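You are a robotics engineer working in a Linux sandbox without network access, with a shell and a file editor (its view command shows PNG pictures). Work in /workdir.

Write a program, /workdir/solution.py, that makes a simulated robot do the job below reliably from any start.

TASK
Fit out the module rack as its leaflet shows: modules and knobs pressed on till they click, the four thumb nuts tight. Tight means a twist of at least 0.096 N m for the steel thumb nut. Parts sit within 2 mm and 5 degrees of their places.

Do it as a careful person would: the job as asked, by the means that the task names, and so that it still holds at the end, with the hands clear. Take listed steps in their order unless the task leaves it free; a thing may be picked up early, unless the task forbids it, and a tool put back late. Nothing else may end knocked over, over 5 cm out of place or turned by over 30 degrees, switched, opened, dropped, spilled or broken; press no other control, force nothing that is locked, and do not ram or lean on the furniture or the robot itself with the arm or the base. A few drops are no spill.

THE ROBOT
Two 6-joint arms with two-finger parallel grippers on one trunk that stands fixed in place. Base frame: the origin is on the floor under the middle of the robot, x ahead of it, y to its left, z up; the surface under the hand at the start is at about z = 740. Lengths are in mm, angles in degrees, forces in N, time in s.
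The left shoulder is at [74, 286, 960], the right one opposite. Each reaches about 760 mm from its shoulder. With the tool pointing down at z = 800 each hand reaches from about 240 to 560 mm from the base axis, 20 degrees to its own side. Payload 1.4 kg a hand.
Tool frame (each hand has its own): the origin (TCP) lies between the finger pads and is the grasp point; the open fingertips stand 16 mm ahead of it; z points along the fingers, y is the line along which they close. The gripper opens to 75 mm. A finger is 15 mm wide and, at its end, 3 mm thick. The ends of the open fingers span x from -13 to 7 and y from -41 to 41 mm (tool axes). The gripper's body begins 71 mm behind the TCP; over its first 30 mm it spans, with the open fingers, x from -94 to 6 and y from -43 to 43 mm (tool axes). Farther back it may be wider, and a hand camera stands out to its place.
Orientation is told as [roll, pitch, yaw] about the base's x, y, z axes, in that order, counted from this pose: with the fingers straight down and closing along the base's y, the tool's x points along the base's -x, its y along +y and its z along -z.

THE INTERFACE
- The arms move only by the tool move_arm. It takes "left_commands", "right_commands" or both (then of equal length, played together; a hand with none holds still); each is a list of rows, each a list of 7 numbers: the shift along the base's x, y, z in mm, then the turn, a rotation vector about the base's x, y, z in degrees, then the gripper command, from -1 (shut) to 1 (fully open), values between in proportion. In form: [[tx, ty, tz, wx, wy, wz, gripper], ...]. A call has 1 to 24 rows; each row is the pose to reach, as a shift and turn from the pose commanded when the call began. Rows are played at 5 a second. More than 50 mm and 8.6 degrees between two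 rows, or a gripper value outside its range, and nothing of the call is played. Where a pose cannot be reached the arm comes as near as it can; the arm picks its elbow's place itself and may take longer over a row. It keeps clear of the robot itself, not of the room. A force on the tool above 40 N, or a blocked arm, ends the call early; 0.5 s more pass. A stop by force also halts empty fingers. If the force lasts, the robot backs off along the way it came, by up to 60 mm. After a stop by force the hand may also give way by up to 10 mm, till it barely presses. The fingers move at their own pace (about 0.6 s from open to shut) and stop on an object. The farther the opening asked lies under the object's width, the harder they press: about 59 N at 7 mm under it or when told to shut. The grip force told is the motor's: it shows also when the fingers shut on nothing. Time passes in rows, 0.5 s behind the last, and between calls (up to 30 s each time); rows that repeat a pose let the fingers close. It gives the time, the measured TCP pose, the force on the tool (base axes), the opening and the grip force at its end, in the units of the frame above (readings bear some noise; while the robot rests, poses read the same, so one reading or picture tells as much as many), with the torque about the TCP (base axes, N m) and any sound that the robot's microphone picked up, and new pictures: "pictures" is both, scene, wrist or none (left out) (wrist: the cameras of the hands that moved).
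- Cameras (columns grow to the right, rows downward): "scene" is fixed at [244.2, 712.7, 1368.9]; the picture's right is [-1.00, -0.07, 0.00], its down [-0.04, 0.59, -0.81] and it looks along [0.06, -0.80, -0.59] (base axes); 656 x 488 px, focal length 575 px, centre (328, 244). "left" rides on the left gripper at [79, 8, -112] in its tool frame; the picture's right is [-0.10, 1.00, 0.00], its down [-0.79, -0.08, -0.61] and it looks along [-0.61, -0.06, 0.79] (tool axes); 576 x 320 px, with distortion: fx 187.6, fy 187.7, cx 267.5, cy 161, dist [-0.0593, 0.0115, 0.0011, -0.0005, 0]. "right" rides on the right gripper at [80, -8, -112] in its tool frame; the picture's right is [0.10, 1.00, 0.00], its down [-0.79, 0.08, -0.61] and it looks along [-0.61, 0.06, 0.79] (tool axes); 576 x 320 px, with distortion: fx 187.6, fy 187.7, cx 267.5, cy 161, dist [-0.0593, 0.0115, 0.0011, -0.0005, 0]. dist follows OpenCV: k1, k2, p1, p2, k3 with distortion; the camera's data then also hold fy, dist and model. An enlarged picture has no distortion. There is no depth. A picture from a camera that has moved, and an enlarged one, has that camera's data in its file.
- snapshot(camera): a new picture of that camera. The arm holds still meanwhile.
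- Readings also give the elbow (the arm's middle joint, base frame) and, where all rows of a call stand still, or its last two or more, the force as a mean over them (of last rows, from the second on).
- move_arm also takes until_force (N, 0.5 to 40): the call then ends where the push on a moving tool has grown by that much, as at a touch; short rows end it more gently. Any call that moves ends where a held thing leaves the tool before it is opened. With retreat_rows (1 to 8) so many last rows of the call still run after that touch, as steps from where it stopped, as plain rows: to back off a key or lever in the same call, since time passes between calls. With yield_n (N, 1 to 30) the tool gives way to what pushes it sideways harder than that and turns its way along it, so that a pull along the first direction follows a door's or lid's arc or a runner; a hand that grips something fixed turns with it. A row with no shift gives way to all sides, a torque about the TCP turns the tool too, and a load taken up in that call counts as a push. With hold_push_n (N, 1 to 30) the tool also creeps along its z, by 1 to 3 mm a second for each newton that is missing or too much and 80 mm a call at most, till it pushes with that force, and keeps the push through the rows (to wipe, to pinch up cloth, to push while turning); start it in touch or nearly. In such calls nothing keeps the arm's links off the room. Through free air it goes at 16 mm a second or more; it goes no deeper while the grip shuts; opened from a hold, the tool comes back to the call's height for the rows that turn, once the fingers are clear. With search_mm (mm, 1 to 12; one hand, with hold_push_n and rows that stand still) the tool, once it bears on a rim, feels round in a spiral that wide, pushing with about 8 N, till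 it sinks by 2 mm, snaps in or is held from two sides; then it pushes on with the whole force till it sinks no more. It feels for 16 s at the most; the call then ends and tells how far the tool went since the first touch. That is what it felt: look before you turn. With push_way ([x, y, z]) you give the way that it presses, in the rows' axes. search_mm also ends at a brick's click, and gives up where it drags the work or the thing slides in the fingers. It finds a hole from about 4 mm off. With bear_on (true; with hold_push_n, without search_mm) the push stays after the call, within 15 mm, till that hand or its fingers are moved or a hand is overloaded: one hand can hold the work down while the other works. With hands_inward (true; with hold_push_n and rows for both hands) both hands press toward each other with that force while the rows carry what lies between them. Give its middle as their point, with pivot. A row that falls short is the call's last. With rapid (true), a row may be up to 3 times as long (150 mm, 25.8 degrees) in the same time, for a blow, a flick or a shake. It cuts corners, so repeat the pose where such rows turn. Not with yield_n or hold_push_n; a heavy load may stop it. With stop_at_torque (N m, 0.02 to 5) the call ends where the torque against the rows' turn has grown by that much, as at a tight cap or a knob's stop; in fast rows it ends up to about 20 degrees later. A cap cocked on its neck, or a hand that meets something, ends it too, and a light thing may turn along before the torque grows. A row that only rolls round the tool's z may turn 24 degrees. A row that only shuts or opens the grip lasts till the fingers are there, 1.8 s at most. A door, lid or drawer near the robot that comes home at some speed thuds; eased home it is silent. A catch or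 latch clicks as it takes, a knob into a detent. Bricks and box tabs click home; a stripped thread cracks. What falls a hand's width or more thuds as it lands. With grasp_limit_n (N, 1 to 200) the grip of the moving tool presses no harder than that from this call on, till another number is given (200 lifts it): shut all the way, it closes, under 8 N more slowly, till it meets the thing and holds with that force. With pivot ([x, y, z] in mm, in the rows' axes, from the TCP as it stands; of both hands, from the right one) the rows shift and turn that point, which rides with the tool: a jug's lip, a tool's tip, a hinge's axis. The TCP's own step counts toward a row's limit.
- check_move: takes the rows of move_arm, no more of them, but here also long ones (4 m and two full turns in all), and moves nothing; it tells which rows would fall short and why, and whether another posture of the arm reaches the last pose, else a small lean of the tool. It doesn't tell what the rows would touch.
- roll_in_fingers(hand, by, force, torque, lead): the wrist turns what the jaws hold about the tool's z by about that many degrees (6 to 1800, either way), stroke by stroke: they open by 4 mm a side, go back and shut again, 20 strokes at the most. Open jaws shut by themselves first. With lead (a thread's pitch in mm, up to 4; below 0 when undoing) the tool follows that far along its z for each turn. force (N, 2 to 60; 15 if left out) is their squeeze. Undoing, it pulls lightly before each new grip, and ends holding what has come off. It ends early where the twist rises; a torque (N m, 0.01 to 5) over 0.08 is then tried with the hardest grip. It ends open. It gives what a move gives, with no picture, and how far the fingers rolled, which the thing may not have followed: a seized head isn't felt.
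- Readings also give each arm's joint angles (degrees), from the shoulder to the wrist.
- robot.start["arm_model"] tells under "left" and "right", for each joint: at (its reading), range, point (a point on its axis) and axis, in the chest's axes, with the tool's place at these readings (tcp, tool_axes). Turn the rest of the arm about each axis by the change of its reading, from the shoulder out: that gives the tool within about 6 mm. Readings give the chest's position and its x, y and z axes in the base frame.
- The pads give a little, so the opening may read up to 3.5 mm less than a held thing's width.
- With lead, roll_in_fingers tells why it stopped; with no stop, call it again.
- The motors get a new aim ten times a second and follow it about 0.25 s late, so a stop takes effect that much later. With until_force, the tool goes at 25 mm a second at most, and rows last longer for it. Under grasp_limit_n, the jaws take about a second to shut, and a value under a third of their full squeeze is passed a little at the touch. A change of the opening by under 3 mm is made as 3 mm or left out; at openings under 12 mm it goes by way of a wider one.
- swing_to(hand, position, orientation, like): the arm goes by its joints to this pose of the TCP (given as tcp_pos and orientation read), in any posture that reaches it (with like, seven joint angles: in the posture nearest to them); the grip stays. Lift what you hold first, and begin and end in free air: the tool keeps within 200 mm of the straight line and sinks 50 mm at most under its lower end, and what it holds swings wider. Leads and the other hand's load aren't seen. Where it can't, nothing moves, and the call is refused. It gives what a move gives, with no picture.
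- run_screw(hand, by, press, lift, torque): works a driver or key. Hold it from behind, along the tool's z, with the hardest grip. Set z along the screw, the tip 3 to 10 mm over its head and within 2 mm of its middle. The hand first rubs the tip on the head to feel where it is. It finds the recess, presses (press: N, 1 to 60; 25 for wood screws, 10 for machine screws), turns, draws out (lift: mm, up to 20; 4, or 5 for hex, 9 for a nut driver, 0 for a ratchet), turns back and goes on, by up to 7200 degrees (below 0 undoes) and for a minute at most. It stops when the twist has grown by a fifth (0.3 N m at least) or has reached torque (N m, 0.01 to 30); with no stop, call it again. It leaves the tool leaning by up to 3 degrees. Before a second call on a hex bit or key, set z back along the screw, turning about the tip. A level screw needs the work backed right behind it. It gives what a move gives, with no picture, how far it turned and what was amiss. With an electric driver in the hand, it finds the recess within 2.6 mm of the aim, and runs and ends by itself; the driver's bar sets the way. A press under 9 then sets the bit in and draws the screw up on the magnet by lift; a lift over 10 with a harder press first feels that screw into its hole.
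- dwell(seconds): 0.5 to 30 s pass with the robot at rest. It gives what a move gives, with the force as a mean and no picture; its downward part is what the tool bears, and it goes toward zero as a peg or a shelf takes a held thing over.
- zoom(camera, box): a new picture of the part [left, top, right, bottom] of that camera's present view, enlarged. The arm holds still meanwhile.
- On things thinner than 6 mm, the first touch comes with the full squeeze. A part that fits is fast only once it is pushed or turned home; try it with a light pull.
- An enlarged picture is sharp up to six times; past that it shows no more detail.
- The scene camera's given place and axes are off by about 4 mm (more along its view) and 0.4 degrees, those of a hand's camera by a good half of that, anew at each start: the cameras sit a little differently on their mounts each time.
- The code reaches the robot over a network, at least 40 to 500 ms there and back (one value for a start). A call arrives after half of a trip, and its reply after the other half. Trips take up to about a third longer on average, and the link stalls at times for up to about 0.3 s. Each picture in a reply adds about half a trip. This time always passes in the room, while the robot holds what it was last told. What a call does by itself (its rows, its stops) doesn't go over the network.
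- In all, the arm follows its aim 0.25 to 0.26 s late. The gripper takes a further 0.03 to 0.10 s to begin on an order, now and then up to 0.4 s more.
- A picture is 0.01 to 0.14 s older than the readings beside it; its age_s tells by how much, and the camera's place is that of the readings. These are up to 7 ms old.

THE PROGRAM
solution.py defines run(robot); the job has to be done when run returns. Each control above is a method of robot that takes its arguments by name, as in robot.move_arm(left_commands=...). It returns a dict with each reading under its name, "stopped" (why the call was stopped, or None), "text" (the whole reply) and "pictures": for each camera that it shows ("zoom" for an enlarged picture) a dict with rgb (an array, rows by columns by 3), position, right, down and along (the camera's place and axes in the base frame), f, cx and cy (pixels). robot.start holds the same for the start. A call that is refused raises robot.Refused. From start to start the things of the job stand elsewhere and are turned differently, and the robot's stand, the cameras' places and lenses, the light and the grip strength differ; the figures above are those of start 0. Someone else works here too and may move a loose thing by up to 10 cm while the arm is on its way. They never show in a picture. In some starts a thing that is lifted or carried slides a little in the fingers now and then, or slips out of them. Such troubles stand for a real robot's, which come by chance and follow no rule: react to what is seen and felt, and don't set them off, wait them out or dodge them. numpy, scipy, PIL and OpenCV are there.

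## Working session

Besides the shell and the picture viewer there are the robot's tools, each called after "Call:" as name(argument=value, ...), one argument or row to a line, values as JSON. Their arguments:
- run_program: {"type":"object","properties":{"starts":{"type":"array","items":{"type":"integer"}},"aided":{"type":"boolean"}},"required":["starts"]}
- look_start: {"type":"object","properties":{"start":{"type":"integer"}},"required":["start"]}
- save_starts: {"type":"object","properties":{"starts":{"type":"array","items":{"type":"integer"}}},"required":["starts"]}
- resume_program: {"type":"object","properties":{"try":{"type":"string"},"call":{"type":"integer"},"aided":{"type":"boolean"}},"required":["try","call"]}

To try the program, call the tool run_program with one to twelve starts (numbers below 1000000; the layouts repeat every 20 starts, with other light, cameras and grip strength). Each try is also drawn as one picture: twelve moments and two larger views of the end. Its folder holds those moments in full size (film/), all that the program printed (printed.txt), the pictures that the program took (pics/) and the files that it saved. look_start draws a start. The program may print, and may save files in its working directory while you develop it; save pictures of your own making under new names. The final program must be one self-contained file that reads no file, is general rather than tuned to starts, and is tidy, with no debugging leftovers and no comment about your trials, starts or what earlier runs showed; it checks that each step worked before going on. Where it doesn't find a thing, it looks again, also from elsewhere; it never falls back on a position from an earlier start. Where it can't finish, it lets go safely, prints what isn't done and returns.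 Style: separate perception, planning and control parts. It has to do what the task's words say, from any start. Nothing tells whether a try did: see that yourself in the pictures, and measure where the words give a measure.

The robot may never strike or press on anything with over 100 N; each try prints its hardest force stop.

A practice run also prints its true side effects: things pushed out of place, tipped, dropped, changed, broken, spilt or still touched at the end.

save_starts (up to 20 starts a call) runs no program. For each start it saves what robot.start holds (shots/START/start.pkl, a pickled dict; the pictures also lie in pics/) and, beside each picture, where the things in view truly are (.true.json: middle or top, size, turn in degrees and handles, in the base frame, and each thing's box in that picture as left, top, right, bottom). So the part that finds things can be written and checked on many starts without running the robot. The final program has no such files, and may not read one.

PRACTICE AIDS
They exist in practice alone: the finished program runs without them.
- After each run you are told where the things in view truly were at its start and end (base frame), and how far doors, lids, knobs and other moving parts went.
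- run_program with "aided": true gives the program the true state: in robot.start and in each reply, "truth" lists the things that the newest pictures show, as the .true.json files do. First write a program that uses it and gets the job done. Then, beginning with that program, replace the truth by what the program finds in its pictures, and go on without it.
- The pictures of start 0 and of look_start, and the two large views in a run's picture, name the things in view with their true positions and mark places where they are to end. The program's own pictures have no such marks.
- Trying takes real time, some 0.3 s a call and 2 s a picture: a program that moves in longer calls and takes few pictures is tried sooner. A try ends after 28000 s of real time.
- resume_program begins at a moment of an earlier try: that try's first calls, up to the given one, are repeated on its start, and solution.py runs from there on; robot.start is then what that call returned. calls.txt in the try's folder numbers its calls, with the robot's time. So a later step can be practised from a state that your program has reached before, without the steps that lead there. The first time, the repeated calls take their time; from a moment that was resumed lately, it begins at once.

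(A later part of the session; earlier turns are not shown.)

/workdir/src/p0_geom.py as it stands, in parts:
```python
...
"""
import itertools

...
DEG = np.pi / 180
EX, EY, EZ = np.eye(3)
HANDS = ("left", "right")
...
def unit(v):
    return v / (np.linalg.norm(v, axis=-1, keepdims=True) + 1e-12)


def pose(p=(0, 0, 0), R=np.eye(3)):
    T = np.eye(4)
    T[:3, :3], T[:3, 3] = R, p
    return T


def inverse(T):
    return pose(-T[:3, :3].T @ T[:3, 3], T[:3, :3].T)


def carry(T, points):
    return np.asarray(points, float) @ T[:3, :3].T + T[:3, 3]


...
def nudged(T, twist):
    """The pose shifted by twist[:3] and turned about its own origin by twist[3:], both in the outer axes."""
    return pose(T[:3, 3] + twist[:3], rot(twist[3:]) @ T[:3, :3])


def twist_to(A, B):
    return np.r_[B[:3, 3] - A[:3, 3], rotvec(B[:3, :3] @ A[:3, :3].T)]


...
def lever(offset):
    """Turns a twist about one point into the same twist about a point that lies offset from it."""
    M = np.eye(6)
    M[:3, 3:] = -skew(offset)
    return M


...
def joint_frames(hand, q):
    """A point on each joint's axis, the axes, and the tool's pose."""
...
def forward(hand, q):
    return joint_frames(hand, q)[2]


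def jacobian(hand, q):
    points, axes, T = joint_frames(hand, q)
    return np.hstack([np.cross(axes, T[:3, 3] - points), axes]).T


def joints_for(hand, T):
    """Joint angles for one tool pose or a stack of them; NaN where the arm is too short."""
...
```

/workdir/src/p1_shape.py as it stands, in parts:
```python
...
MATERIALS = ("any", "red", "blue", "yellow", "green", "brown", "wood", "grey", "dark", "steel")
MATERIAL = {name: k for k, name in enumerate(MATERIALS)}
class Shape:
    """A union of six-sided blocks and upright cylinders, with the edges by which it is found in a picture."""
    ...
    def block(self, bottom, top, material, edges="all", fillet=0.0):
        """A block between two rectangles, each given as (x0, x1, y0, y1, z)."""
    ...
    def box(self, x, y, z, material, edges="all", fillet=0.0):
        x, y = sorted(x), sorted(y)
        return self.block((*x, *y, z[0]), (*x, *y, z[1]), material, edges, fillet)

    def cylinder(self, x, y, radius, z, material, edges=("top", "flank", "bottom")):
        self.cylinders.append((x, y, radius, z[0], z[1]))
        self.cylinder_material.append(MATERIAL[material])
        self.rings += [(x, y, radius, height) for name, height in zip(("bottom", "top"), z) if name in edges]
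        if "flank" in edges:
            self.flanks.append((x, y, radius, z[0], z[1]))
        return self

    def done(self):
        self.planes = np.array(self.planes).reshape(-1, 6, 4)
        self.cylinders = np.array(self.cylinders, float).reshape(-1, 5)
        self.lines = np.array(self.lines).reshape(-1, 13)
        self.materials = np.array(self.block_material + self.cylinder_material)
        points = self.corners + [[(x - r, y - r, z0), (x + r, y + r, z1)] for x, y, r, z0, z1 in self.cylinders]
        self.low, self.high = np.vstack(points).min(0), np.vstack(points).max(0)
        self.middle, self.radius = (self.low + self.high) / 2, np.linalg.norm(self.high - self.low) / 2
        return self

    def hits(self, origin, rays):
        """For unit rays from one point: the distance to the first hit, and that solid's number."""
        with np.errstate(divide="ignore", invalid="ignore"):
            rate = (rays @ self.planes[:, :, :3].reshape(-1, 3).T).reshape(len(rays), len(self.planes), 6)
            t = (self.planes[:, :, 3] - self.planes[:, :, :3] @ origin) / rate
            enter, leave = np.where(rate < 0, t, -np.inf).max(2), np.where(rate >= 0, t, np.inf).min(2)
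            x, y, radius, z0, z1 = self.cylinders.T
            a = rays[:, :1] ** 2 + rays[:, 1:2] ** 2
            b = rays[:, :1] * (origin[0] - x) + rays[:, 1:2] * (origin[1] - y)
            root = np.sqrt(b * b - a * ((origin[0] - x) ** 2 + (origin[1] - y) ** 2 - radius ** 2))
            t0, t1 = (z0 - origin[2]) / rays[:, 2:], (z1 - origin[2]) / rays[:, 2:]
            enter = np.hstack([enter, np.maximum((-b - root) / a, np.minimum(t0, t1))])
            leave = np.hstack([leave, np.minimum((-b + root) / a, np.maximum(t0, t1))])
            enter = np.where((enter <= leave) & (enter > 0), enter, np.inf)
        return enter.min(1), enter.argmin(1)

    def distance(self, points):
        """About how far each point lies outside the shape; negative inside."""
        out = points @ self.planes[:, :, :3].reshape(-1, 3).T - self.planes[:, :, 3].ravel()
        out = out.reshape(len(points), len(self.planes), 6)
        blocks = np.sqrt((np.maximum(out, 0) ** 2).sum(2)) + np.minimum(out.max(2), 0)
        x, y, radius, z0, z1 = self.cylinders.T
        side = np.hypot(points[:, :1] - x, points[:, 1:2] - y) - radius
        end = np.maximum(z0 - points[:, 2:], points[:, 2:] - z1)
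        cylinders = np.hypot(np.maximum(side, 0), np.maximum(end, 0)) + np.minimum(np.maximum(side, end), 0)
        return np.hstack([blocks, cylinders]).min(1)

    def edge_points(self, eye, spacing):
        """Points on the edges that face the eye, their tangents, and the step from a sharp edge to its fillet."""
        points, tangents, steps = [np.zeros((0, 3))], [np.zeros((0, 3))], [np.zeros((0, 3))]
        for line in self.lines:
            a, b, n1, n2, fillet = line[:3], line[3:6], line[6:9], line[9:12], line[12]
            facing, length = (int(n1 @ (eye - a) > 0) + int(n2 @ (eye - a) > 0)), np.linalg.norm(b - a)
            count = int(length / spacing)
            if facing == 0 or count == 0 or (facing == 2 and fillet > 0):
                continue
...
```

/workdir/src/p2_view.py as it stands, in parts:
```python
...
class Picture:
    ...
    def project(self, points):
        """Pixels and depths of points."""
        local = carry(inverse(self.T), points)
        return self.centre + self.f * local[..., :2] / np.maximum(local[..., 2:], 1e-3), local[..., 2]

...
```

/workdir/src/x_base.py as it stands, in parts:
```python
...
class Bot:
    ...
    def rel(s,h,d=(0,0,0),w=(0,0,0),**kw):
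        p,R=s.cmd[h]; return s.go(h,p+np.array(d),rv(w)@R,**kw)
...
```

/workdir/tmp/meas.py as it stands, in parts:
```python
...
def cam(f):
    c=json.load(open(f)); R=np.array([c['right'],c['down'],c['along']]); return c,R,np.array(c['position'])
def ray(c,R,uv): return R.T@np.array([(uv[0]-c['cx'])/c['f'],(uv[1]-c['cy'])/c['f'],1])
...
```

View /workdir/tmp/a.png

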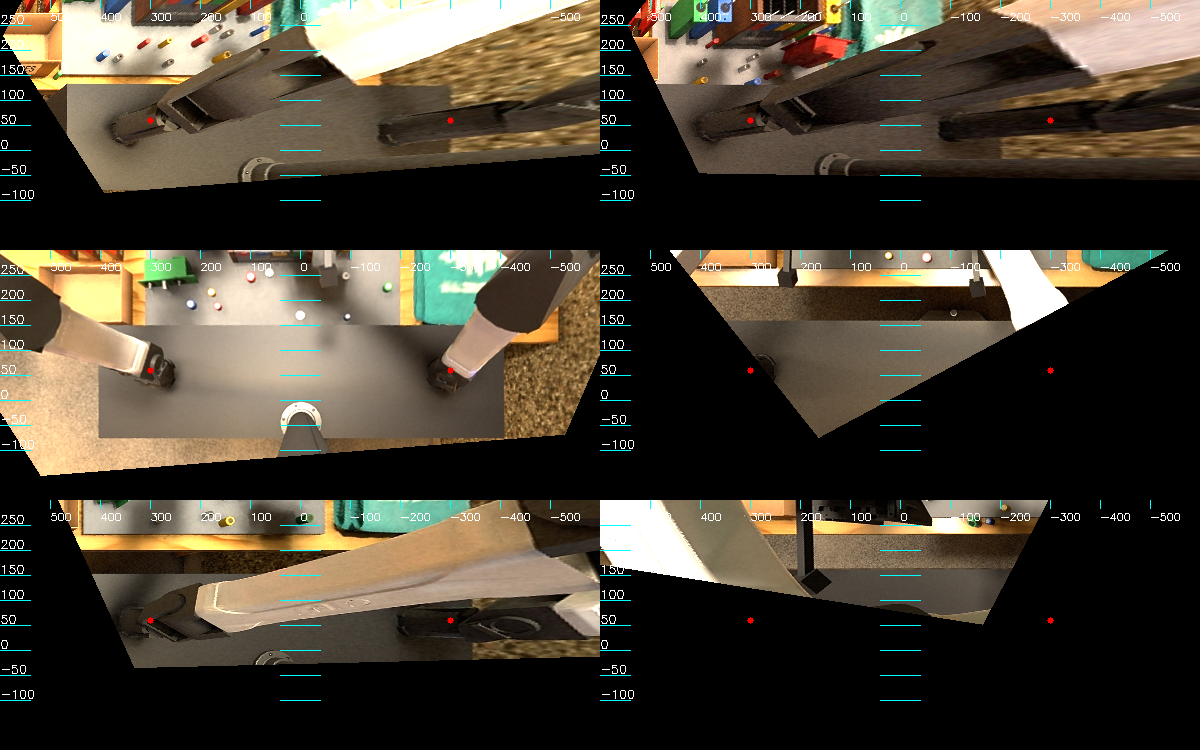

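```bash
cd /workdir
sed -n 1,30p tmp/cal6.py; cat src/x3.py | head -45
```

```text
exec(open("/workdir/tmp/cal2.py").read().rsplit("if __name__",1)[0])
exec('def feats'+open('tmp/cal5.py').read().split('def feats')[1].split('for sets in')[0])
from scipy.spatial import cKDTree
out=pickle.load(open('tmp/cal4.pkl','rb')); data=pickle.load(open('tmp/cal.pkl','rb'))
ZS=[16,4,-8,-25,-45,-65]
F0=dict(zt=16)
for i,(x0,x1,y0,y1) in enumerate([(-6,6.5,0,3),(-12,6.5,0,5.5),(-19,6.5,.5,8),(-31,6.5,1.5,14),(-52,6.5,2.5,22),(-85,6.5,3,30)]): F0.update({f'x0{i}':x0,f'x1{i}':x1,f'y0{i}':y0,f'y1{i}':y1})
FD=dict(F0)
def finger(F,k):
    s=Shape()
    r=lambda i:(F[f'x0{i}'],F[f'x1{i}'],*sorted((k*F[f'y0{i}'],k*F[f'y1{i}'])),ZS[i] if i else F['zt'])
    for i in range(5): s.block(r(i+1),r(i),'dark',fillet=1e-3)
    return s.done()
V=[]
for r in data[4:]:
    L,P=load(r['run']); Ts=[v['T'] for v in r['views'] if v['cam']=='scene'][0]
    solids=[(rack_shape(D),r['poses'][0]),(board_shape(D),r['poses'][1])]+[(module_shape(n.split()[0]),T) for n,T in zip(r['names'],r['poses']) if 'module' in n]
    p=pic(P[1]); p.T=Ts; fitcam(p,solids,range(len(solids)),reaches=(4,3,3)); Ts=p.T
    for h in HANDS:
        O=[o for o in out if o['run']==r['run'] and o['h']==h and min(o['sc'])>.45]; H=0;b=0
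        for o in O:
            F,S,N=feats(o,'jtbgp'); y=twist_to(o['Tr'],o['Tt']); Lv=lever(o['Tt'][:3,3]-o['Tc'][:3,3]); W=np.linalg.inv(Lv@np.linalg.inv(o['H'])@Lv.T+np.diag([.3]*3+[.1*DEG]*3)**2); H=H+F.T@W@F; b=b+F.T@W@y
        th=np.linalg.solve(H+np.diag(S**-2.),b); tj=th.copy(); tj[6:12]=0
        mount=nudged(np.eye(4),th[6:12])@inverse(O[0]['ct']); n=0
        for i,e in enumerate(P[2:]):
            op=e['read'][h+'_opening']
            if e['cam']==h and e['zoom'] and (op<70 or i%7==0 or e['data']['f']>500): V.append(dict(p=pic(e),T=mount.copy(),op=op,grp=(r['run'],h),sg=[.7]*3+[.002]*3))
            if e['cam']=='scene' and h=='left':
                Tr=readpose(e['read'],h); o=dict(h=h,q=joints_for(h,Tr),qc=joints_for(h,pose(*e['cmd'][h]))); Tt=nudged(Tr,feats(o,'jtbgp')[0]@tj)
                V.append(dict(p=pic(e),T=inverse(Tt)@Ts,op=op,grp=(r['run'],str(Tr[0,:3])),sg=[1]*3+[.001]*3))
def run(robot):
    b=Bot(robot); rng=np.random.default_rng(1)
    T={t['name']:np.array(t['centre']) for t in robot.start['truth']}
    rack=T['blue module']-[10,170,36]
    try:
        b.goj('left',[150,560,1000],tool(60)); b.goj('right',[150,-560,1000],tool(-60))
        r=b.call('snapshot',camera='scene'); b.zs(rack,1.5)
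        for h in ('left','right'):
            s=1 if h=='left' else -1
            n=0
            while n<22:
                p=rack+[rng.uniform(-190,30),s*rng.uniform(-80,220),rng.uniform(120,210)]
                rad=np.degrees(np.arctan2(p[1]-BY[h],p[0]-60))
                R=tool(rad+rng.uniform(-100,100),rng.uniform(-30,40))
                q=ik(h,p,R)
                if not okq(q): continue
                cam=p+R@[79,8*s,-112]; d=R.T@(rack+[0,0,50]-cam); 
                x=d@[-.1*s,1,0]; y=d@[-.79,-.08*s,-.61]; z=d@[-.61,-.06*s,.79]
                if z<0 or abs(x/z)>.8 or not -.65<y/z<.05: continue
                q0=ik(h,*b.cmd[h])
                ok=True
                for k in np.linspace(0,1,12):
                    pp,RR=fk(h,q0+(q-q0)*k)
                    pts=pp+np.array([[0,0,16],[-94,43,-71],[-94,-43,-71],[100,0,-105]])@RR.T
                    if pts[:,2].min()<850 or pts[:,0].max()>rack[0]+140: ok=False
                if not ok and n>0: continue
                if n==0: b.goj(h,[300,s*200,1000],tool(0))
                b.goq(h,q); n+=1
                b.call('snapshot',camera=h)
                b.zoom(h,2,(np.clip(267+187*x/z,145,430),np.clip(161+187*y/z,81,238)))
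                if n%4==0:
                    b.goq(h,q+rng.choice([-1,1],6)*1.5); b.call('snapshot',camera=h); b.zoom(h,2,(np.clip(267+187*x/z,145,430),np.clip(161+187*y/z,81,238)))
            b.goj(h,[300,s*200,1000],tool(0))
            if h=='left':
                for yaw,tilt,g in [(0,0,1),(-60,0,1),(-100,0,-1),(50,0,0),(0,40,0)]:
                    if b.goj(h,[400,200,930],tool(yaw,tilt),g=g) is None: continue
                    b.zs([400,200,1000],2.2); b.zs([400,200,940],6)
                    b.call('snapshot',camera=h); b.zoom(h,3)
                b.goj(h,[300,s*200,1000],tool(0),g=1)
            b.goj(h,[150,s*560,1000],tool(s*60))
    finally: b.save()
```

```bash
cd /workdir; export OPENBLAS_NUM_THREADS=1; cat > tmp/cal7.py <<'E'
exec('\n'.join(open('tmp/cal6.py').read().split('\n')[:30]))
def wire(im,p,T,x,y,z,c):
    v=np.array(list(itertools.product(x,y,z)),float); px=p.project(carry(T,v))[0]
    for a in range(8):
        for b in (1,2,4):
            if not a&b: cv2.line(im,tuple(px[a].round().astype(int)),tuple(px[a|b].round().astype(int)),c,1,cv2.LINE_AA)
ims=[]
for v in V:
    if isinstance(v['grp'][1],str) and v['grp'][1] not in HANDS and v['p'].f<2000 and ('17' in v['grp'][0]):
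        p=v['p']; p.T=v['T']; im=np.clip(255*(p.image[:,:,::-1]/255*1.6)**.6,0,255).astype(np.uint8).copy(); I=np.eye(4)
        wire(im,p,I,(-94,6),(-43,43),(-101,-71),(0,255,0))
        wire(im,p,I,(-74,-14),(-30,30),(-200,-101),(255,255,0))
        C=pose([79,8,-112],np.array([[-.1,1,0],[-.79,-.08,-.61],[-.61,-.06,.79]]).T)
        wire(im,p,C,(-12.5,12.5),(-12.5,12.5),(-25,0),(0,0,255))
        ims.append(im)
print(len(ims)); ims.append(0*im)
cv2.imwrite('tmp/a.png',np.vstack([np.hstack(ims[:3]),np.hstack(ims[3:6])]))
E
python3 tmp/cal7.py
```

```text
5
```

View /workdir/tmp/a.png

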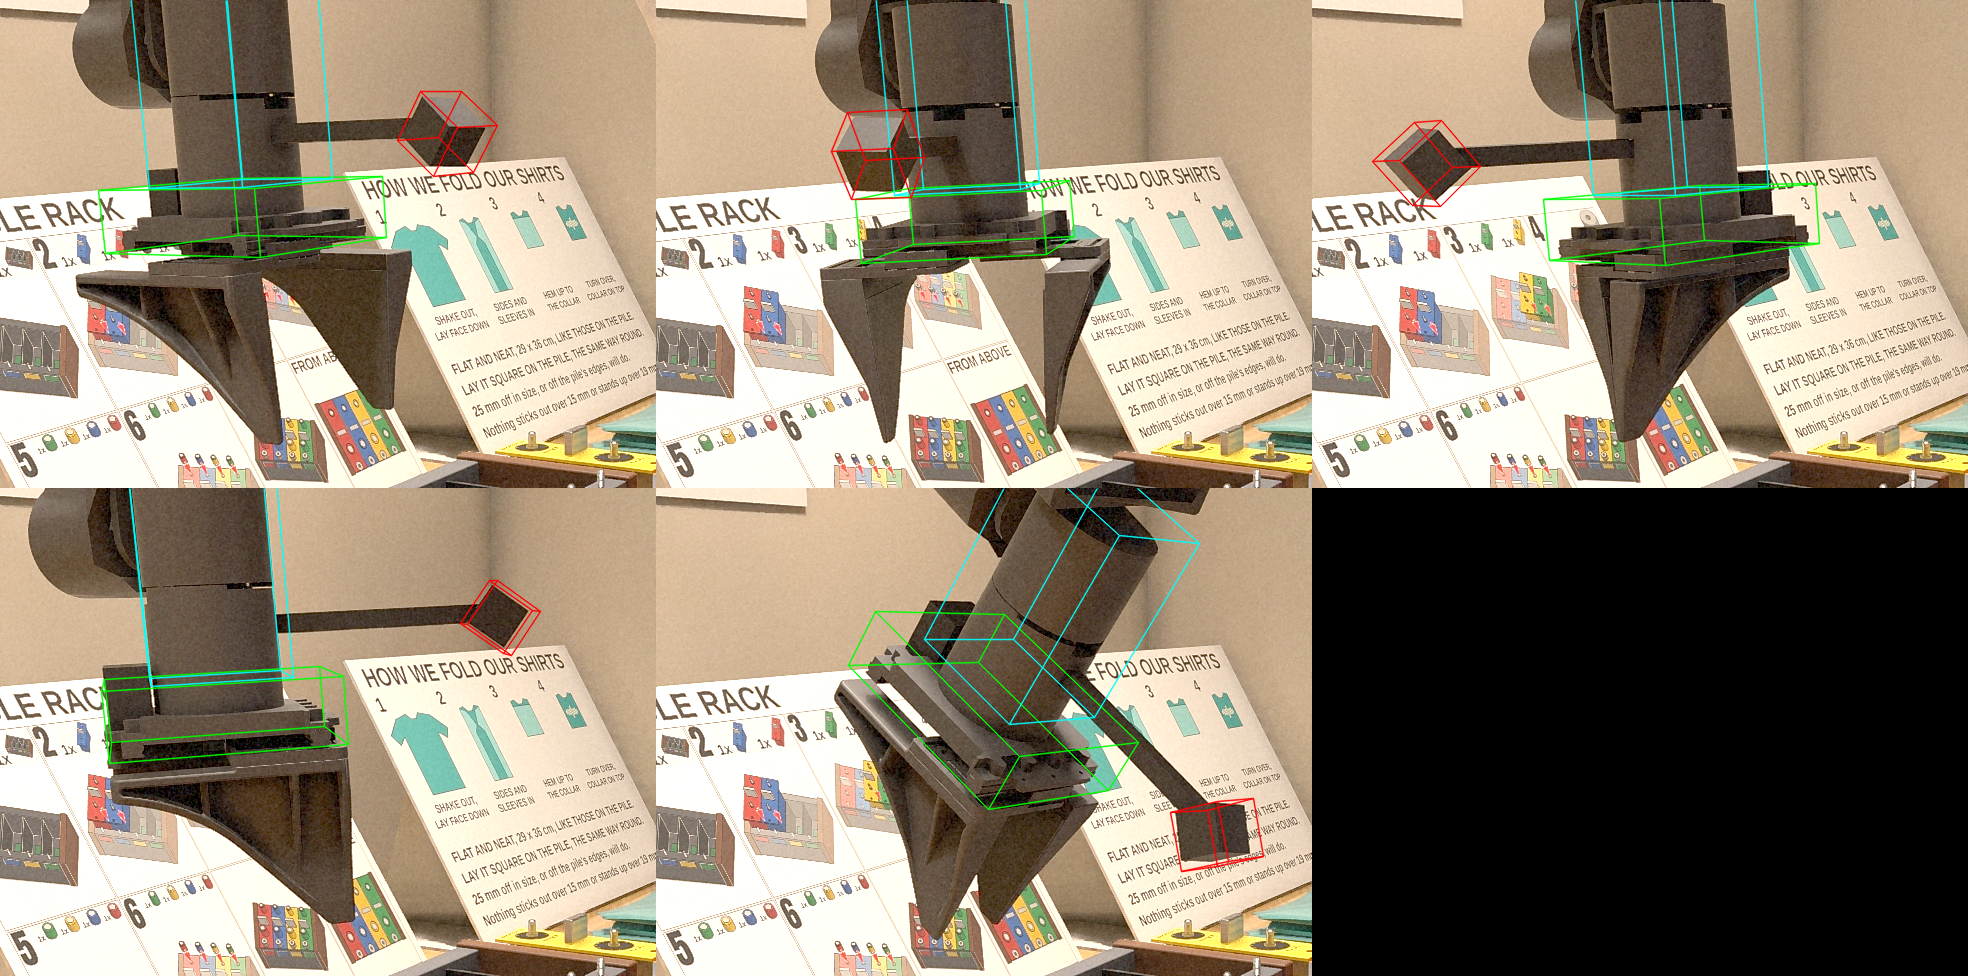

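```bash
cd /workdir; cp -r src src_old; python3 - <<'E'
s=open('src/p1_shape.py').read()
old=s[s.index("        points = self.corners + [[(x - r"):s.index("    def hits(")]
new='''        self.skin = self.surface(6.0)
        self.low, self.high = self.skin.min(0), self.skin.max(0)
        self.middle = (self.low + self.high) / 2
        self.radius = np.linalg.norm(self.skin - self.middle, axis=1).max() + 0.5
        return self

    def surface(self, spacing):
        """Points on the faces of all the solids."""
        def steps(length):
            return np.linspace(0, 1, 1 + int(np.ceil(length / spacing + 1e-9)))

        points = []
        for v in self.corners:
            v = v[[0, 1, 3, 2, 4, 5, 7, 6]].reshape(2, 2, 2, 3)
            grid = np.stack(np.meshgrid(*(steps(np.linalg.norm(np.diff(v, axis=k), axis=3).max()) for k in range(3))), -1)
            grid = grid[(grid % 1 == 0).any(-1)]
            points.append(np.einsum("in,jn,kn,ijkc->nc", *(np.array([1 - u, u]) for u in grid.T), v))
        for x, y, radius, z0, z1 in self.cylinders:
            rings = [(radius, z) for z in z0 + (z1 - z0) * steps(z1 - z0)]
            for r, z in rings + [(r, z) for r in radius * steps(radius)[:-1] for z in (z0, z1)]:
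                angles = 2 * np.pi * steps(4 * np.pi * r)[1:]
                points.append(np.c_[x + r * np.cos(angles), y + r * np.sin(angles), z + 0 * angles])
        return np.vstack(points)

'''
s=s.replace(old,new)
a=s.index("    def distance(self"); b=s.index("    def edge_points")
s=s[:a]+s[b:]
s+='''

TABLE_Z, BOARD_Z = 740.0, 750.0
COLOURS = ("red", "blue", "yellow", "green")
SLOT_Y = dict(zip(COLOURS, (63.0, 21.0, -21.0, -63.0)))
SEAT_Z, STUD_TOP = 12.0, 74.0                                      # in the rack, above the board
PANEL_Z, SHAFT_TOP, HOLE_X, HANDLE_X = 53.0, 66.5, -60.0, 7.0      # in a module, from the middle of its underside
SHAFT_X = {"large": -26.0, "small": 46.0}
RADIUS = {"large": 10.6, "small": 7.75, "nut": 9.15}
HEIGHT = {"large": 17.3, "small": 17.3, "nut": 12.8}
BOARD_HALF = np.array([164.4, 319.3])
# Cross-sections of a finger from its root to its tip: x0, x1, y0, y1 (outward from the pad) and z.
FINGER = np.array([[-90, 5.2, 4.35, 26.8, -65], [-54, 5.3, 2.3, 21.8, -45], [-34, 5.4, 0.5, 12.9, -25],
                   [-21.4, 5.3, -0.25, 6.7, -8], [-13.5, 5.4, -0.3, 5, 4], [-6, 5.7, 0.2, 2.5, 15]])


def module_shape(colour):
    shape = Shape().box((-67.8, 67.8), (-20.1, 20.1), (50.1, PANEL_Z), colour)
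    shape.box((-49.75, 49.75), (-18.6, 18.6), (6.1, 50.1), colour)
    for k in (-1, 1):
        shape.block((*sorted((21 * k, 48 * k)), -16.8, 16.8, 0), (*sorted((19 * k, 49.75 * k)), -18.6, 18.6, 6.1), colour)
    shape.box((HANDLE_X - 3.9, HANDLE_X + 3.9), (-12.9, 12.9), (PANEL_Z, 72.9), "steel", fillet=1.5)
    print_z = (PANEL_Z - 0.1, PANEL_Z + 0.03)
    shape.cylinder(HOLE_X, 0, 3.35, print_z, "any", ["top"])
    for x, dial in ((SHAFT_X["large"], 15.45), (SHAFT_X["small"], 13.45)):
        shape.cylinder(x, 0, dial, print_z, "dark", ["top"])
        shape.cylinder(x, 0, 4.6, (PANEL_Z, 54.8), "steel", ["top"])
        shape.cylinder(x, 0, 3.0, (54.8, 65.3), "steel", ["top", "flank"])
    return shape.done()


def rack_shape():
    shape = Shape().box((-50.9, 50.9), (-84, 84), (0, 10), "grey", "none")
    for k in (-1, 1):
        shape.box((-70.9, 70.9), (84 * k, 98 * k), (4.8, 65.4), "brown", fillet=2)
        shape.box((50.9 * k, 68.8 * k), (-84, 84), (0, 62), "grey")
    for y in (-42, 0, 42):
        shape.box((-50.9, 50.9), (y - 1.5, y + 1.5), (0, 58), "grey", "top")
    for colour, y in SLOT_Y.items():
        shape.cylinder(HOLE_X, y, 2.2, (62, STUD_TOP), "steel", ["top", "flank"])
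        shape.box((-69.2, -68.8), (y - 16.1, y + 16.1), (44, 58), colour, "front")
        shape.box((-18, 18), (y - 11.8, y + 11.8), (10, 16.8), "green", "top")
    return shape.done()


def knob_shape(size, colour):
    radius, height = RADIUS[size], HEIGHT[size]
    shape = Shape().cylinder(0, 0, radius, (0, height - 1.25), colour)
    shape.cylinder(0, 0, radius - 1.25, (height - 1.25, height - 0.1), colour, [])
    shape.cylinder(0, 0, 0.615 * radius, (height - 0.1, height), "steel", ["top"])
    return shape.cylinder(0, 0, 3.2, (-0.03, 0), "dark", ["bottom"]).done()


def nut_shape():
    shape = Shape().cylinder(0, 0, RADIUS["nut"], (3.6, HEIGHT["nut"]), "steel")
    shape.cylinder(0, 0, 6.6, (0, 3.6), "steel", ["flank", "bottom"])
    return shape.cylinder(0, 0, 2.5, (-0.03, HEIGHT["nut"] + 0.03), "any", ["top", "bottom"]).done()


def board_shape():
    shape = Shape().box(BOARD_HALF[0] * np.array([-1, 1]), BOARD_HALF[1] * np.array([-1, 1]), (-10, 0), "grey", "top")
    return shape.box((-200, 220), (-345, 345), (-40, -10), "wood", "none").done()


def finger_blocks(shape, opening, sides=(-1, 1), sections=slice(None)):
    for k in sides:
        cuts = [(x0, x1, *sorted((k * (opening / 2 + y0), k * (opening / 2 + y1))), z)
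                for x0, x1, y0, y1, z in FINGER[sections]]
        for root, tip in zip(cuts, cuts[1:]):
            shape.block(root, tip, "dark", "all" if root[4] > -30 else "none", fillet=1e-3)
    return shape


def hand_shape(opening):
    """The gripper as its own camera sees it."""
    return finger_blocks(Shape(), opening).box((-94, 12), (-46, 46), (-101, -66), "dark", "none").done()
'''
open('src/p1_shape.py','w').write(s)
E
cat > src/p2_view.py <<'E'


# ======================================================================================================
# Perception: pictures and edges
# ======================================================================================================

# Hue and its spread in degrees, and the least saturation, of the coloured materials in white light.
HUES = {"red": (1, 9, 0.40), "blue": (216, 20, 0.30), "yellow": (48, 6.5, 0.50), "green": (122, 24, 0.25),
        "brown": (16, 14, 0.20), "wood": (33, 8, 0.25)}
PIXEL_MIDDLE = 0.5


def material_odds(rgb):
    """How well each white-balanced colour suits each material, from 0 to 1; the materials are the last axis."""
    flat = np.ascontiguousarray(rgb, np.float32).reshape(1, -1, 3)
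    hue, saturation, value = cv2.cvtColor(np.maximum(flat, 0), cv2.COLOR_RGB2HSV)[0].T
    chroma = saturation * value
    odds = np.ones((len(hue), len(MATERIALS)), np.float32)
    for name, (middle, spread, least) in HUES.items():
        off = (hue - middle + 180) % 360 - 180
        odds[:, MATERIAL[name]] = (np.exp(-0.5 * off ** 2 / (spread ** 2 + (120 / (chroma + 2)) ** 2))
                                   * np.clip(0.5 + (chroma / (value + 6) - least) / 0.3, 0, 1))
    plain = np.clip(0.5 + (0.27 - chroma / (value + 20)) / 0.25, 0, 1)
    odds[:, MATERIAL["grey"]] = plain
    odds[:, MATERIAL["dark"]] = np.maximum(plain, np.clip(1.5 - value / 40, 0, 1)) * np.clip(2 - value / 90, 0.2, 1)
    return odds.reshape(rgb.shape[:-1] + (len(MATERIALS),))


def white_of(rgb):
    """The colour cast of a picture that shows much of the grey board: its commonest near-neutral colour."""
    colours = cv2.blur(np.asarray(rgb, np.float32), (5, 5))[::4, ::4].reshape(-1, 3)
    colours = colours[(colours.min(1) > 45) & (colours.max(1) < 235)]
    colours /= colours.mean(1, keepdims=True)
    white = np.array([1.04, 1.0, 0.96])
    for width in np.geomspace(0.07, 0.025, 12):
        weight = np.exp(-0.5 * ((colours - white) ** 2).sum(1) / width ** 2)
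        white = (weight @ colours + white) / (weight.sum() + 1)
    return white


def camera_pose(data):
    U, _, V = np.linalg.svd(np.array([data["right"], data["down"], data["along"]], float).T)
    return pose(data["position"], U @ V)


def edge_contrast(step, brightness):
    contrast = step / (6 + 0.12 * brightness)
    return contrast ** 2 / (1 + contrast ** 2)


class Picture:
    """A picture free of distortion and colour cast, and the pose T of its camera (x right, y down, z along)."""

    def __init__(self, data, white):
        self.f, self.centre = float(data["f"]), np.array([data["cx"], data["cy"]], float) - PIXEL_MIDDLE
        image = np.asarray(data["rgb"])
        if data.get("dist") is not None:
            K = np.array([[self.f, 0, self.centre[0]], [0, self.f, self.centre[1]], [0, 0, 1]])
            lens = K.copy()
            lens[1, 1] = data.get("fy", self.f)
            image = cv2.undistort(image, lens, np.asarray(data["dist"], float), None, K)
        self.image = (image / white).astype(np.float32)
        self.T = camera_pose(data)
        self.hand = None                # the gripper's shape and pose when the picture was taken

    @property
    def size(self):
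        return np.array(self.image.shape[1::-1])

    @property
    def eye(self):
        return self.T[:3, 3]

    def shrunk(self, scale):
        small = copy.copy(self)
        small.image = cv2.resize(self.image, None, fx=scale, fy=scale, interpolation=cv2.INTER_AREA)
        small.f, small.centre = self.f * scale, (self.centre + PIXEL_MIDDLE) * scale - PIXEL_MIDDLE
        return small

    def project(self, points):
        """Pixels and depths of points."""
        local = (points - self.eye) @ self.T[:3, :3]
        return self.centre + self.f * local[..., :2] / np.maximum(local[..., 2:], 1e-3), local[..., 2]

    def rays(self, pixels):
        pixels = np.asarray(pixels, float)
        flat = (pixels - self.centre) / self.f
        return unit(np.concatenate([flat, np.ones(pixels.shape[:-1] + (1,))], -1) @ self.T[:3, :3].T)

    def on_level(self, pixels, z):
        rays = self.rays(pixels)
        return self.eye + rays * ((z - self.eye[2]) / np.minimum(rays[..., 2:], -1e-3))

    def holds(self, pixels, margin=0.0):
        return ((pixels >= margin) & (pixels <= self.size - 1 - margin)).all(-1)

    def at(self, pixels, image=None):
        pixels = np.asarray(pixels, np.float32)
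        return cv2.remap(self.image if image is None else image, pixels[..., 0], pixels[..., 1], cv2.INTER_LINEAR,
                         borderMode=cv2.BORDER_REPLICATE)


def cast(origin, rays, solids):
    """Traces unit rays through (shape, pose) pairs: distance, pair's number, solid's number and material."""
    distance = np.full(len(rays), np.inf)
    owner, part, material = np.full(len(rays), -1), np.full(len(rays), -1), np.zeros(len(rays), int)
    for k, (shape, T) in enumerate(solids):
        to_middle = carry(T, shape.middle) - origin
        gap = to_middle @ to_middle - shape.radius ** 2
        near = np.flatnonzero(rays @ to_middle > np.sqrt(gap)) if gap > 0 else np.arange(len(rays))
        if len(near):
            t, solid = shape.hits((origin - T[:3, 3]) @ T[:3, :3], rays[near] @ T[:3, :3])
            closer = t < distance[near]
            near, solid = near[closer], solid[closer]
            distance[near], owner[near], part[near], material[near] = t[closer], k, solid, shape.materials[solid]
    return distance, owner, part, material


class Edges:
    """Points on those edges of some solids that a picture should show, and where it does show them."""

    CHOICES = 3

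    def __init__(self, picture, solids, wanted, pitch=9.0):
        self.picture = picture
        eye, found = picture.eye, []
        for k in wanted:
            shape, T = solids[k]
            span = max(np.linalg.norm(carry(T, shape.middle) - eye), 0.8 * shape.radius)
            spacing = np.clip(pitch * span / picture.f, shape.radius / 40, shape.radius / 5)
            points, tangents, steps = shape.edge_points(carry(inverse(T), eye), spacing)
            found.append((carry(T, points), tangents @ T[:3, :3].T, points + steps, np.full(len(points), k)))
        points, tangents, local, owner = (np.concatenate(column) for column in zip(*found))
        pixels, depth = picture.project(points)
        along = picture.project(points + 0.1 * tangents)[0] - pixels
        keep = picture.holds(pixels, 6) & (depth > 30) & (np.linalg.norm(along, axis=1) * depth > 0.02 * picture.f)
        points, local, owner, pixels, along = points[keep], local[keep], owner[keep], pixels[keep], unit(along[keep])
        normal = np.c_[-along[:, 1], along[:, 0]]
        probes = pixels + np.array([0, -2, 2, -5, 5])[:, None, None] * normal
        distance, hit, part, material = (a.reshape(5, -1) for a in
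                                         cast(eye, picture.rays(probes.reshape(-1, 2)), solids))
        range_ = np.linalg.norm(points - eye, axis=1)
        shown = (distance[0] > range_ - 0.4) & ~((distance[3:] < range_ - 12) & (hit[3:] != owner)).any(0)
        outline = np.abs(np.minimum(distance[1], 5e3) - np.minimum(distance[2], 5e3)) > 4 + 12 * range_ / picture.f
        crease = (material[1] == material[2]) & ~outline & (hit[1] == hit[2])
        shown &= ~(crease & (part[1] != part[2]))
        self.local, self.owner, self.normal, self.range = local[shown], owner[shown], normal[shown], range_[shown]
        self.trust = np.where(material[1] == material[2], np.where(crease, 0.3, 0.6), 1.0)[shown]
        self.before, self.after = material[1][shown], material[2][shown]
        self.pixels = picture.project(self.points([T for _, T in solids]))[0]
        self.offset = self.strength = np.zeros((len(self.pixels), self.CHOICES))

    def points(self, poses):
        T = np.asarray(poses)[self.owner]
        return np.einsum("nij,nj->ni", T[:, :3, :3], self.local) + T[:, :3, 3]

    def search(self, reach):
        """Finds the best steps in colour along each normal, judged by the materials that belong on both sides."""
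        if len(self.pixels) == 0:
            return self
        widest = int(np.ceil(np.max(reach)))
        across = np.arange(-widest - 4, widest + 5)
        line = self.pixels[:, None] + across[None, :, None] * self.normal[:, None]
        tangent = np.c_[self.normal[:, 1], -self.normal[:, 0]][:, None]
        profile = sum(self.picture.at(line + k * tangent) for k in (-1.5, -0.5, 0.5, 1.5)) / 4
        width, rows = profile.shape[1] - 6, np.arange(len(line))
        one, two, three = (profile[:, 3 + k:3 + k + width] - profile[:, 3 - k:3 - k + width] for k in (1, 2, 3))
        step = np.linalg.norm(0.55 * one + 0.35 * two + 0.1 * three, axis=2)
        near, far = (profile[:, :width] + profile[:, 1:width + 1]) / 2, (profile[:, 5:-1] + profile[:, 6:]) / 2
        suits = ((0.1 + 0.9 * material_odds(near)[rows, :, self.before])
                 * (0.1 + 0.9 * material_odds(far)[rows, :, self.after]))
        score = (suits * edge_contrast(step, (near + far).mean(2)))[:, 1:-1]
        left, middle, right = step[:, :-2], step[:, 1:-1], step[:, 2:]
        score *= ((middle > left) & (middle >= right) & self.picture.holds(line[:, 4:-4], 2)
                  & (np.abs(across[4:-4]) <= np.reshape(reach, (-1, 1))))
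        exact = across[4:-4] + 0.5 * (left - right) / np.minimum(left - 2 * middle + right, -1e-6)
        best = np.argsort(-score, axis=1)[:, :self.CHOICES]
        self.strength = np.take_along_axis(score, best, 1)
        self.offset = np.where(self.strength > 0, np.take_along_axis(exact, best, 1), 0.0)
        return self

    def compare(self, poses, sigma):
        """For each point: its miss of its likeliest edge in pixels, the weight of that match, and the rate at
        which a twist of its solid moves it across the edge."""
        picture, points = self.picture, self.points(poses)
        pixels, depth = picture.project(points)
        slant = -((pixels - picture.centre) * self.normal).sum(1) / picture.f
        rate = (np.c_[self.normal, slant] * (picture.f / np.maximum(depth, 1))[:, None]) @ picture.T[:3, :3].T
        miss = self.offset - ((pixels - self.pixels) * self.normal).sum(1, keepdims=True)
        odds = self.strength * np.exp(-0.5 * (miss / np.reshape(sigma, (-1, 1))) ** 2)
        total = odds.sum(1)
        arms = points - np.asarray(poses)[self.owner, :3, 3]
        return (odds * miss).sum(1) / (total + 1e-9), total / (total + 0.12), np.c_[rate, np.cross(arms, rate)]

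    def noise(self):
        """The error of a point in pixels. Those of one solid err together, so many count for no more than a few."""
        counts = np.bincount(self.owner, self.trust)[self.owner]
        return np.hypot(0.35, 0.12 * self.picture.f / self.range) * np.sqrt((1 + counts / 25) / self.trust)
E
sed -i 's/^import itertools/import copy\nimport itertools/' src/p0_geom.py
cat > src/p3_world.py <<'E'


# ======================================================================================================
# Perception: where the hands and the things truly are
# ======================================================================================================

def spread(shift, turn, about=np.zeros(3)):
    """The covariance of a twist from deviations in mm and degrees, the turn being about a given point."""
    M = lever(-np.asarray(about, float))
    return M @ np.diag(np.r_[np.broadcast_to(shift, 3), np.broadcast_to(turn, 3) * DEG] ** 2) @ M.T


def both_axes(R):
    return np.kron(np.eye(2), R)


class Thing:
    """A rigid thing. Its pose is kept relative to its parent: another thing, a hand's name, or None for the room."""

    def __init__(self, kind, colour, shape):
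        self.kind, self.colour, self.shape = kind, colour, shape
        self.parent, self.local = None, None
        self.slot = None                # its place in the covariance

    @property
    def found(self):
        return self.local is not None

    @property
    def loose(self):
        return self.found and self.parent is None

    def __str__(self):
        noun = {"large": "large knob", "small": "small knob", "nut": "thumb nut"}.get(self.kind, self.kind)
        return f"{self.colour} {noun}" if self.colour else noun


class ArmErrors:
    """How a hand's true pose departs from what its motors read."""

    OFFSET, STAND, FLEX, PLAY, SLACK, MOUNT = (slice(k, k + 6) for k in range(0, 36, 6))
    COUNT = 36
    PRIOR = np.r_[np.array([2, 1, 1, 3, 3, 3]) * DEG, 7, 7, 7, np.full(3, 1.5 * DEG),
                  np.array([0, 0.04, 0.06, 0.25, 0.4, 0]) * DEG, np.array([0.1, 0.05, 0.05, 0.1, 0.1, 0.1]) * DEG,
                  np.full(3, 0.6), np.full(3, 0.15 * DEG), np.full(3, 3.0), np.full(3, 0.25 * DEG)]
    STAND_CENTRE = np.array([400.0, 0.0, 850.0])
    MASSES = np.array([1.2, 1.0, 0.5, 0.4, 0.7])

    def __init__(self, hand):
        self.hand = hand
        self.values = np.zeros(self.COUNT)
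        self.values[self.FLEX] = np.array([0, 0.05, 0.1, 0.55, 0.8, 0]) * DEG
        self.values[self.PLAY] = -np.array([0.22, 0.05, 0.05, 0.05, 0.05, 0.05]) * DEG

    def weight_torques(self, q):
        points, axes, T = joint_frames(self.hand, q)
        lumps = np.vstack([(points[1:4] + points[2:5]) / 2, points[4], carry(T, [-40, 0, -90])])
        torques = np.einsum("jlc,jc->jl", np.cross(lumps - points[:, None], -EZ), axes) * self.MASSES * 9.81e-3
        return np.triu(torques, -1).sum(1)

    def bend(self, q, sense):
        return self.values[self.OFFSET] + self.values[self.FLEX] * self.weight_torques(q) + self.values[self.PLAY] * sense

    def stand(self):
        return nudged(pose(self.STAND_CENTRE), self.values[self.STAND]) @ pose(-self.STAND_CENTRE)

    def tool(self, q, sense):
        """The true pose of the tool when the motors read q and last turned in the given senses."""
        return nudged(self.stand() @ forward(self.hand, q + self.bend(q, sense)), self.values[self.SLACK])

    def rate(self, q, sense):
        """The twist of the tool for a change in each of the values."""
        J = both_axes(self.stand()[:3, :3]) @ jacobian(self.hand, q + self.bend(q, sense))
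        return np.hstack([J, lever(self.tool(q, sense)[:3, 3] - self.STAND_CENTRE), J * self.weight_torques(q),
                          J * sense, np.eye(6), np.zeros((6, 6))])

    def rough_joints(self, T):
        """The readings at which the tool has these true poses, to within a degree; for stacks of poses."""
        return joints_for(self.hand, inverse(self.stand()) @ T) - self.values[self.OFFSET]

    def joints(self, T, sense=0.0):
        """The readings at which the tool has this true pose; NaN out of reach."""
        true = joints_for(self.hand, inverse(self.stand()) @ nudged(T, -self.values[self.SLACK]))
        return true - self.bend(true - self.values[self.OFFSET], sense)


class World:
    """One Kalman filter over the errors of both arms and the poses of all things, fed by edges in pictures."""

    def __init__(self, mounts):
        self.mounts = mounts
        self.errors = {hand: ArmErrors(hand) for hand in HANDS}
        self.arm_slot = {hand: slice(k * ArmErrors.COUNT, (k + 1) * ArmErrors.COUNT) for k, hand in enumerate(HANDS)}
        self.joints, self.sense = {}, {hand: np.zeros(6) for hand in HANDS}
        self.rack, self.board = Thing("rack", None, rack_shape()), Thing("board", None, board_shape())
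        self.modules = {colour: Thing("module", colour, module_shape(colour)) for colour in COLOURS}
        self.knobs = [Thing(size, colour, knob_shape(size, colour)) for size in SHAFT_X for colour in COLOURS]
        self.nuts = [Thing("nut", None, nut_shape()) for _ in COLOURS]
        self.parts = [*self.modules.values(), *self.nuts, *self.knobs]
        self.things = [self.rack, self.board, *self.parts]
        for k, thing in enumerate(self.things):
            thing.slot = slice(2 * ArmErrors.COUNT + 6 * k, 2 * ArmErrors.COUNT + 6 * k + 6)
        self.P = np.diag(np.r_[ArmErrors.PRIOR, ArmErrors.PRIOR, np.zeros(6 * len(self.things))] ** 2)

    def pose(self, item):
        """The true pose of a thing or of a hand's tool."""
        if item is None:
            return np.eye(4)
        if item in HANDS:
            return self.errors[item].tool(self.joints[item], self.sense[item])
        return self.pose(item.parent) @ item.local

    def camera(self, hand):
        return self.pose(hand) @ self.mount(hand)

    def mount(self, hand):
        return nudged(self.mounts[hand], self.errors[hand].values[ArmErrors.MOUNT])

    def solids(self, but=()):
        return [(thing.shape, self.pose(thing)) for thing in self.things if thing.found and thing not in but]

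    def rate(self, item):
        """The twist of a thing or a tool, in the room's axes, for a change in each of the filter's values."""
        rate = np.zeros((6, len(self.P)))
        if item in HANDS:
            rate[:, self.arm_slot[item]] = self.errors[item].rate(self.joints[item], self.sense[item])
        elif item is not None:
            R = self.pose(item.parent)[:3, :3]
            rate = lever(R @ item.local[:3, 3]) @ self.rate(item.parent)
            rate[:, item.slot] = both_axes(R)
        return rate

    def camera_rate(self, hand):
        R = self.pose(hand)[:3, :3]
        rate = lever(R @ self.mount(hand)[:3, 3]) @ self.rate(hand)
        rate[:, self.arm_slot[hand]][:, ArmErrors.MOUNT] = both_axes(R)
        return rate

    def put(self, thing, local, covariance, parent=None):
        """Starts the estimate of a thing afresh."""
        thing.parent, thing.local = parent, local
        self.P[thing.slot, :] = self.P[:, thing.slot] = 0
        self.P[thing.slot, thing.slot] = covariance

    def loosen(self, thing, covariance):
        self.P[thing.slot, thing.slot] += covariance

    def arm_moved(self, hand, q):
        """Notes a new reading. What the error model misses at one posture is forgotten on the way to the next."""
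        step = q - self.joints.get(hand, q)
        self.joints[hand] = q
        self.sense[hand] = np.clip(self.sense[hand] + step / (0.1 * DEG), -1, 1)
        kept = np.exp(-np.linalg.norm(step) / (40 * DEG))
        rows = np.arange(len(self.P))[self.arm_slot[hand]][ArmErrors.SLACK]
        self.errors[hand].values[ArmErrors.SLACK] *= kept
        self.P[rows, :] *= kept
        self.P[:, rows] *= kept
        self.P[rows, rows] += (1 - kept ** 2) * ArmErrors.PRIOR[ArmErrors.SLACK] ** 2

    def apply(self, step):
        for hand in HANDS:
            self.errors[hand].values = self.errors[hand].values + step[self.arm_slot[hand]]
        for thing in self.things:
            if thing.found:
                thing.local = nudged(thing.local, step[thing.slot])

    def state(self):
        return [errors.values for errors in self.errors.values()], [thing.local for thing in self.things]

    def restore(self, state):
        for errors, values in zip(self.errors.values(), state[0]):
            errors.values = values
        for thing, local in zip(self.things, state[1]):
            thing.local = local

    def seen_at(self, hand, thing, seen, covariance):
        """Takes in that a thing was seen at this pose in the axes of a hand's camera."""
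        total = np.zeros(len(self.P))
        for _ in range(4):
            T, camera = self.pose(thing), self.camera(hand)
            G = self.rate(thing) - lever(T[:3, 3] - camera[:3, 3]) @ self.camera_rate(hand)
            gain = self.P @ G.T @ np.linalg.inv(G @ self.P @ G.T + covariance)
            step = gain @ (twist_to(T, camera @ seen) + G @ total) - total
            self.apply(step)
            total += step
        self.P -= gain @ G @ self.P

    def observe(self, picture, hand, opening):
        """Refines all estimates by a picture of a hand's camera. Returns how well each thing in view matched."""
        things, before = [thing for thing in self.things if thing.found], self.state()
        gripper = hand_shape(opening)
        P, scores = self.fit_edges(picture, hand, gripper, things, things)
        sound = [thing for thing in things if scores.get(thing, 1) > POOR_MATCH]
        if len(sound) < len(things):
            self.restore(before)
            P = self.fit_edges(picture, hand, gripper, things, sound)[0]
        self.P = (P + P.T) / 2
        picture.T, picture.hand = self.camera(hand), (gripper, self.pose(hand))
        return scores

    def fit_edges(self, picture, hand, gripper, things, trusted):
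        items, shapes = things + [hand], [thing.shape for thing in things] + [gripper]
        wanted = [k for k, item in enumerate(items) if item in trusted or item == hand]
        total, identity = np.zeros(len(self.P)), np.eye(len(self.P))

        def poses():
            picture.T = self.camera(hand)
            return [self.pose(item) for item in items]

        for first in (True, False):
            now, camera_rate = poses(), self.camera_rate(hand)
            edges = Edges(picture, list(zip(shapes, now)), wanted)
            G = np.array([self.rate(item) - lever(T[:3, 3] - picture.eye) @ camera_rate for item, T in zip(items, now)])
            rows = np.einsum("ni,nij->nj", edges.compare(now, 1.0)[2], G[edges.owner])
            doubt = np.sqrt(np.maximum(((rows @ self.P) * rows).sum(1), 0))
            reach = np.clip(3 * doubt + 3, 3, 16 if first else 4)
            edges.search(reach)
            noise = edges.noise()
            for share in np.linspace(1, 0, 7 if first else 3):
                sigma = 0.9 * (reach / 2) ** share
                miss, weight, _ = edges.compare(poses(), sigma)
                weight = weight / (noise * sigma / 0.9) ** 2
                gain = np.linalg.solve(identity + self.P @ (rows.T @ (rows * weight[:, None])), identity)
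                step = gain @ (self.P @ (rows.T @ (weight * miss)) - total)
                self.apply(step)
                total += step
        weight = edges.compare(poses(), 1.0)[1]
        matched, due = (np.bincount(edges.owner, w, len(items)) for w in (weight * edges.trust, edges.trust))
        return gain @ self.P, {thing: matched[k] / due[k] for k, thing in enumerate(things) if due[k] >= 8}


POOR_MATCH = 0.3
E
```

```text
(no output)
```

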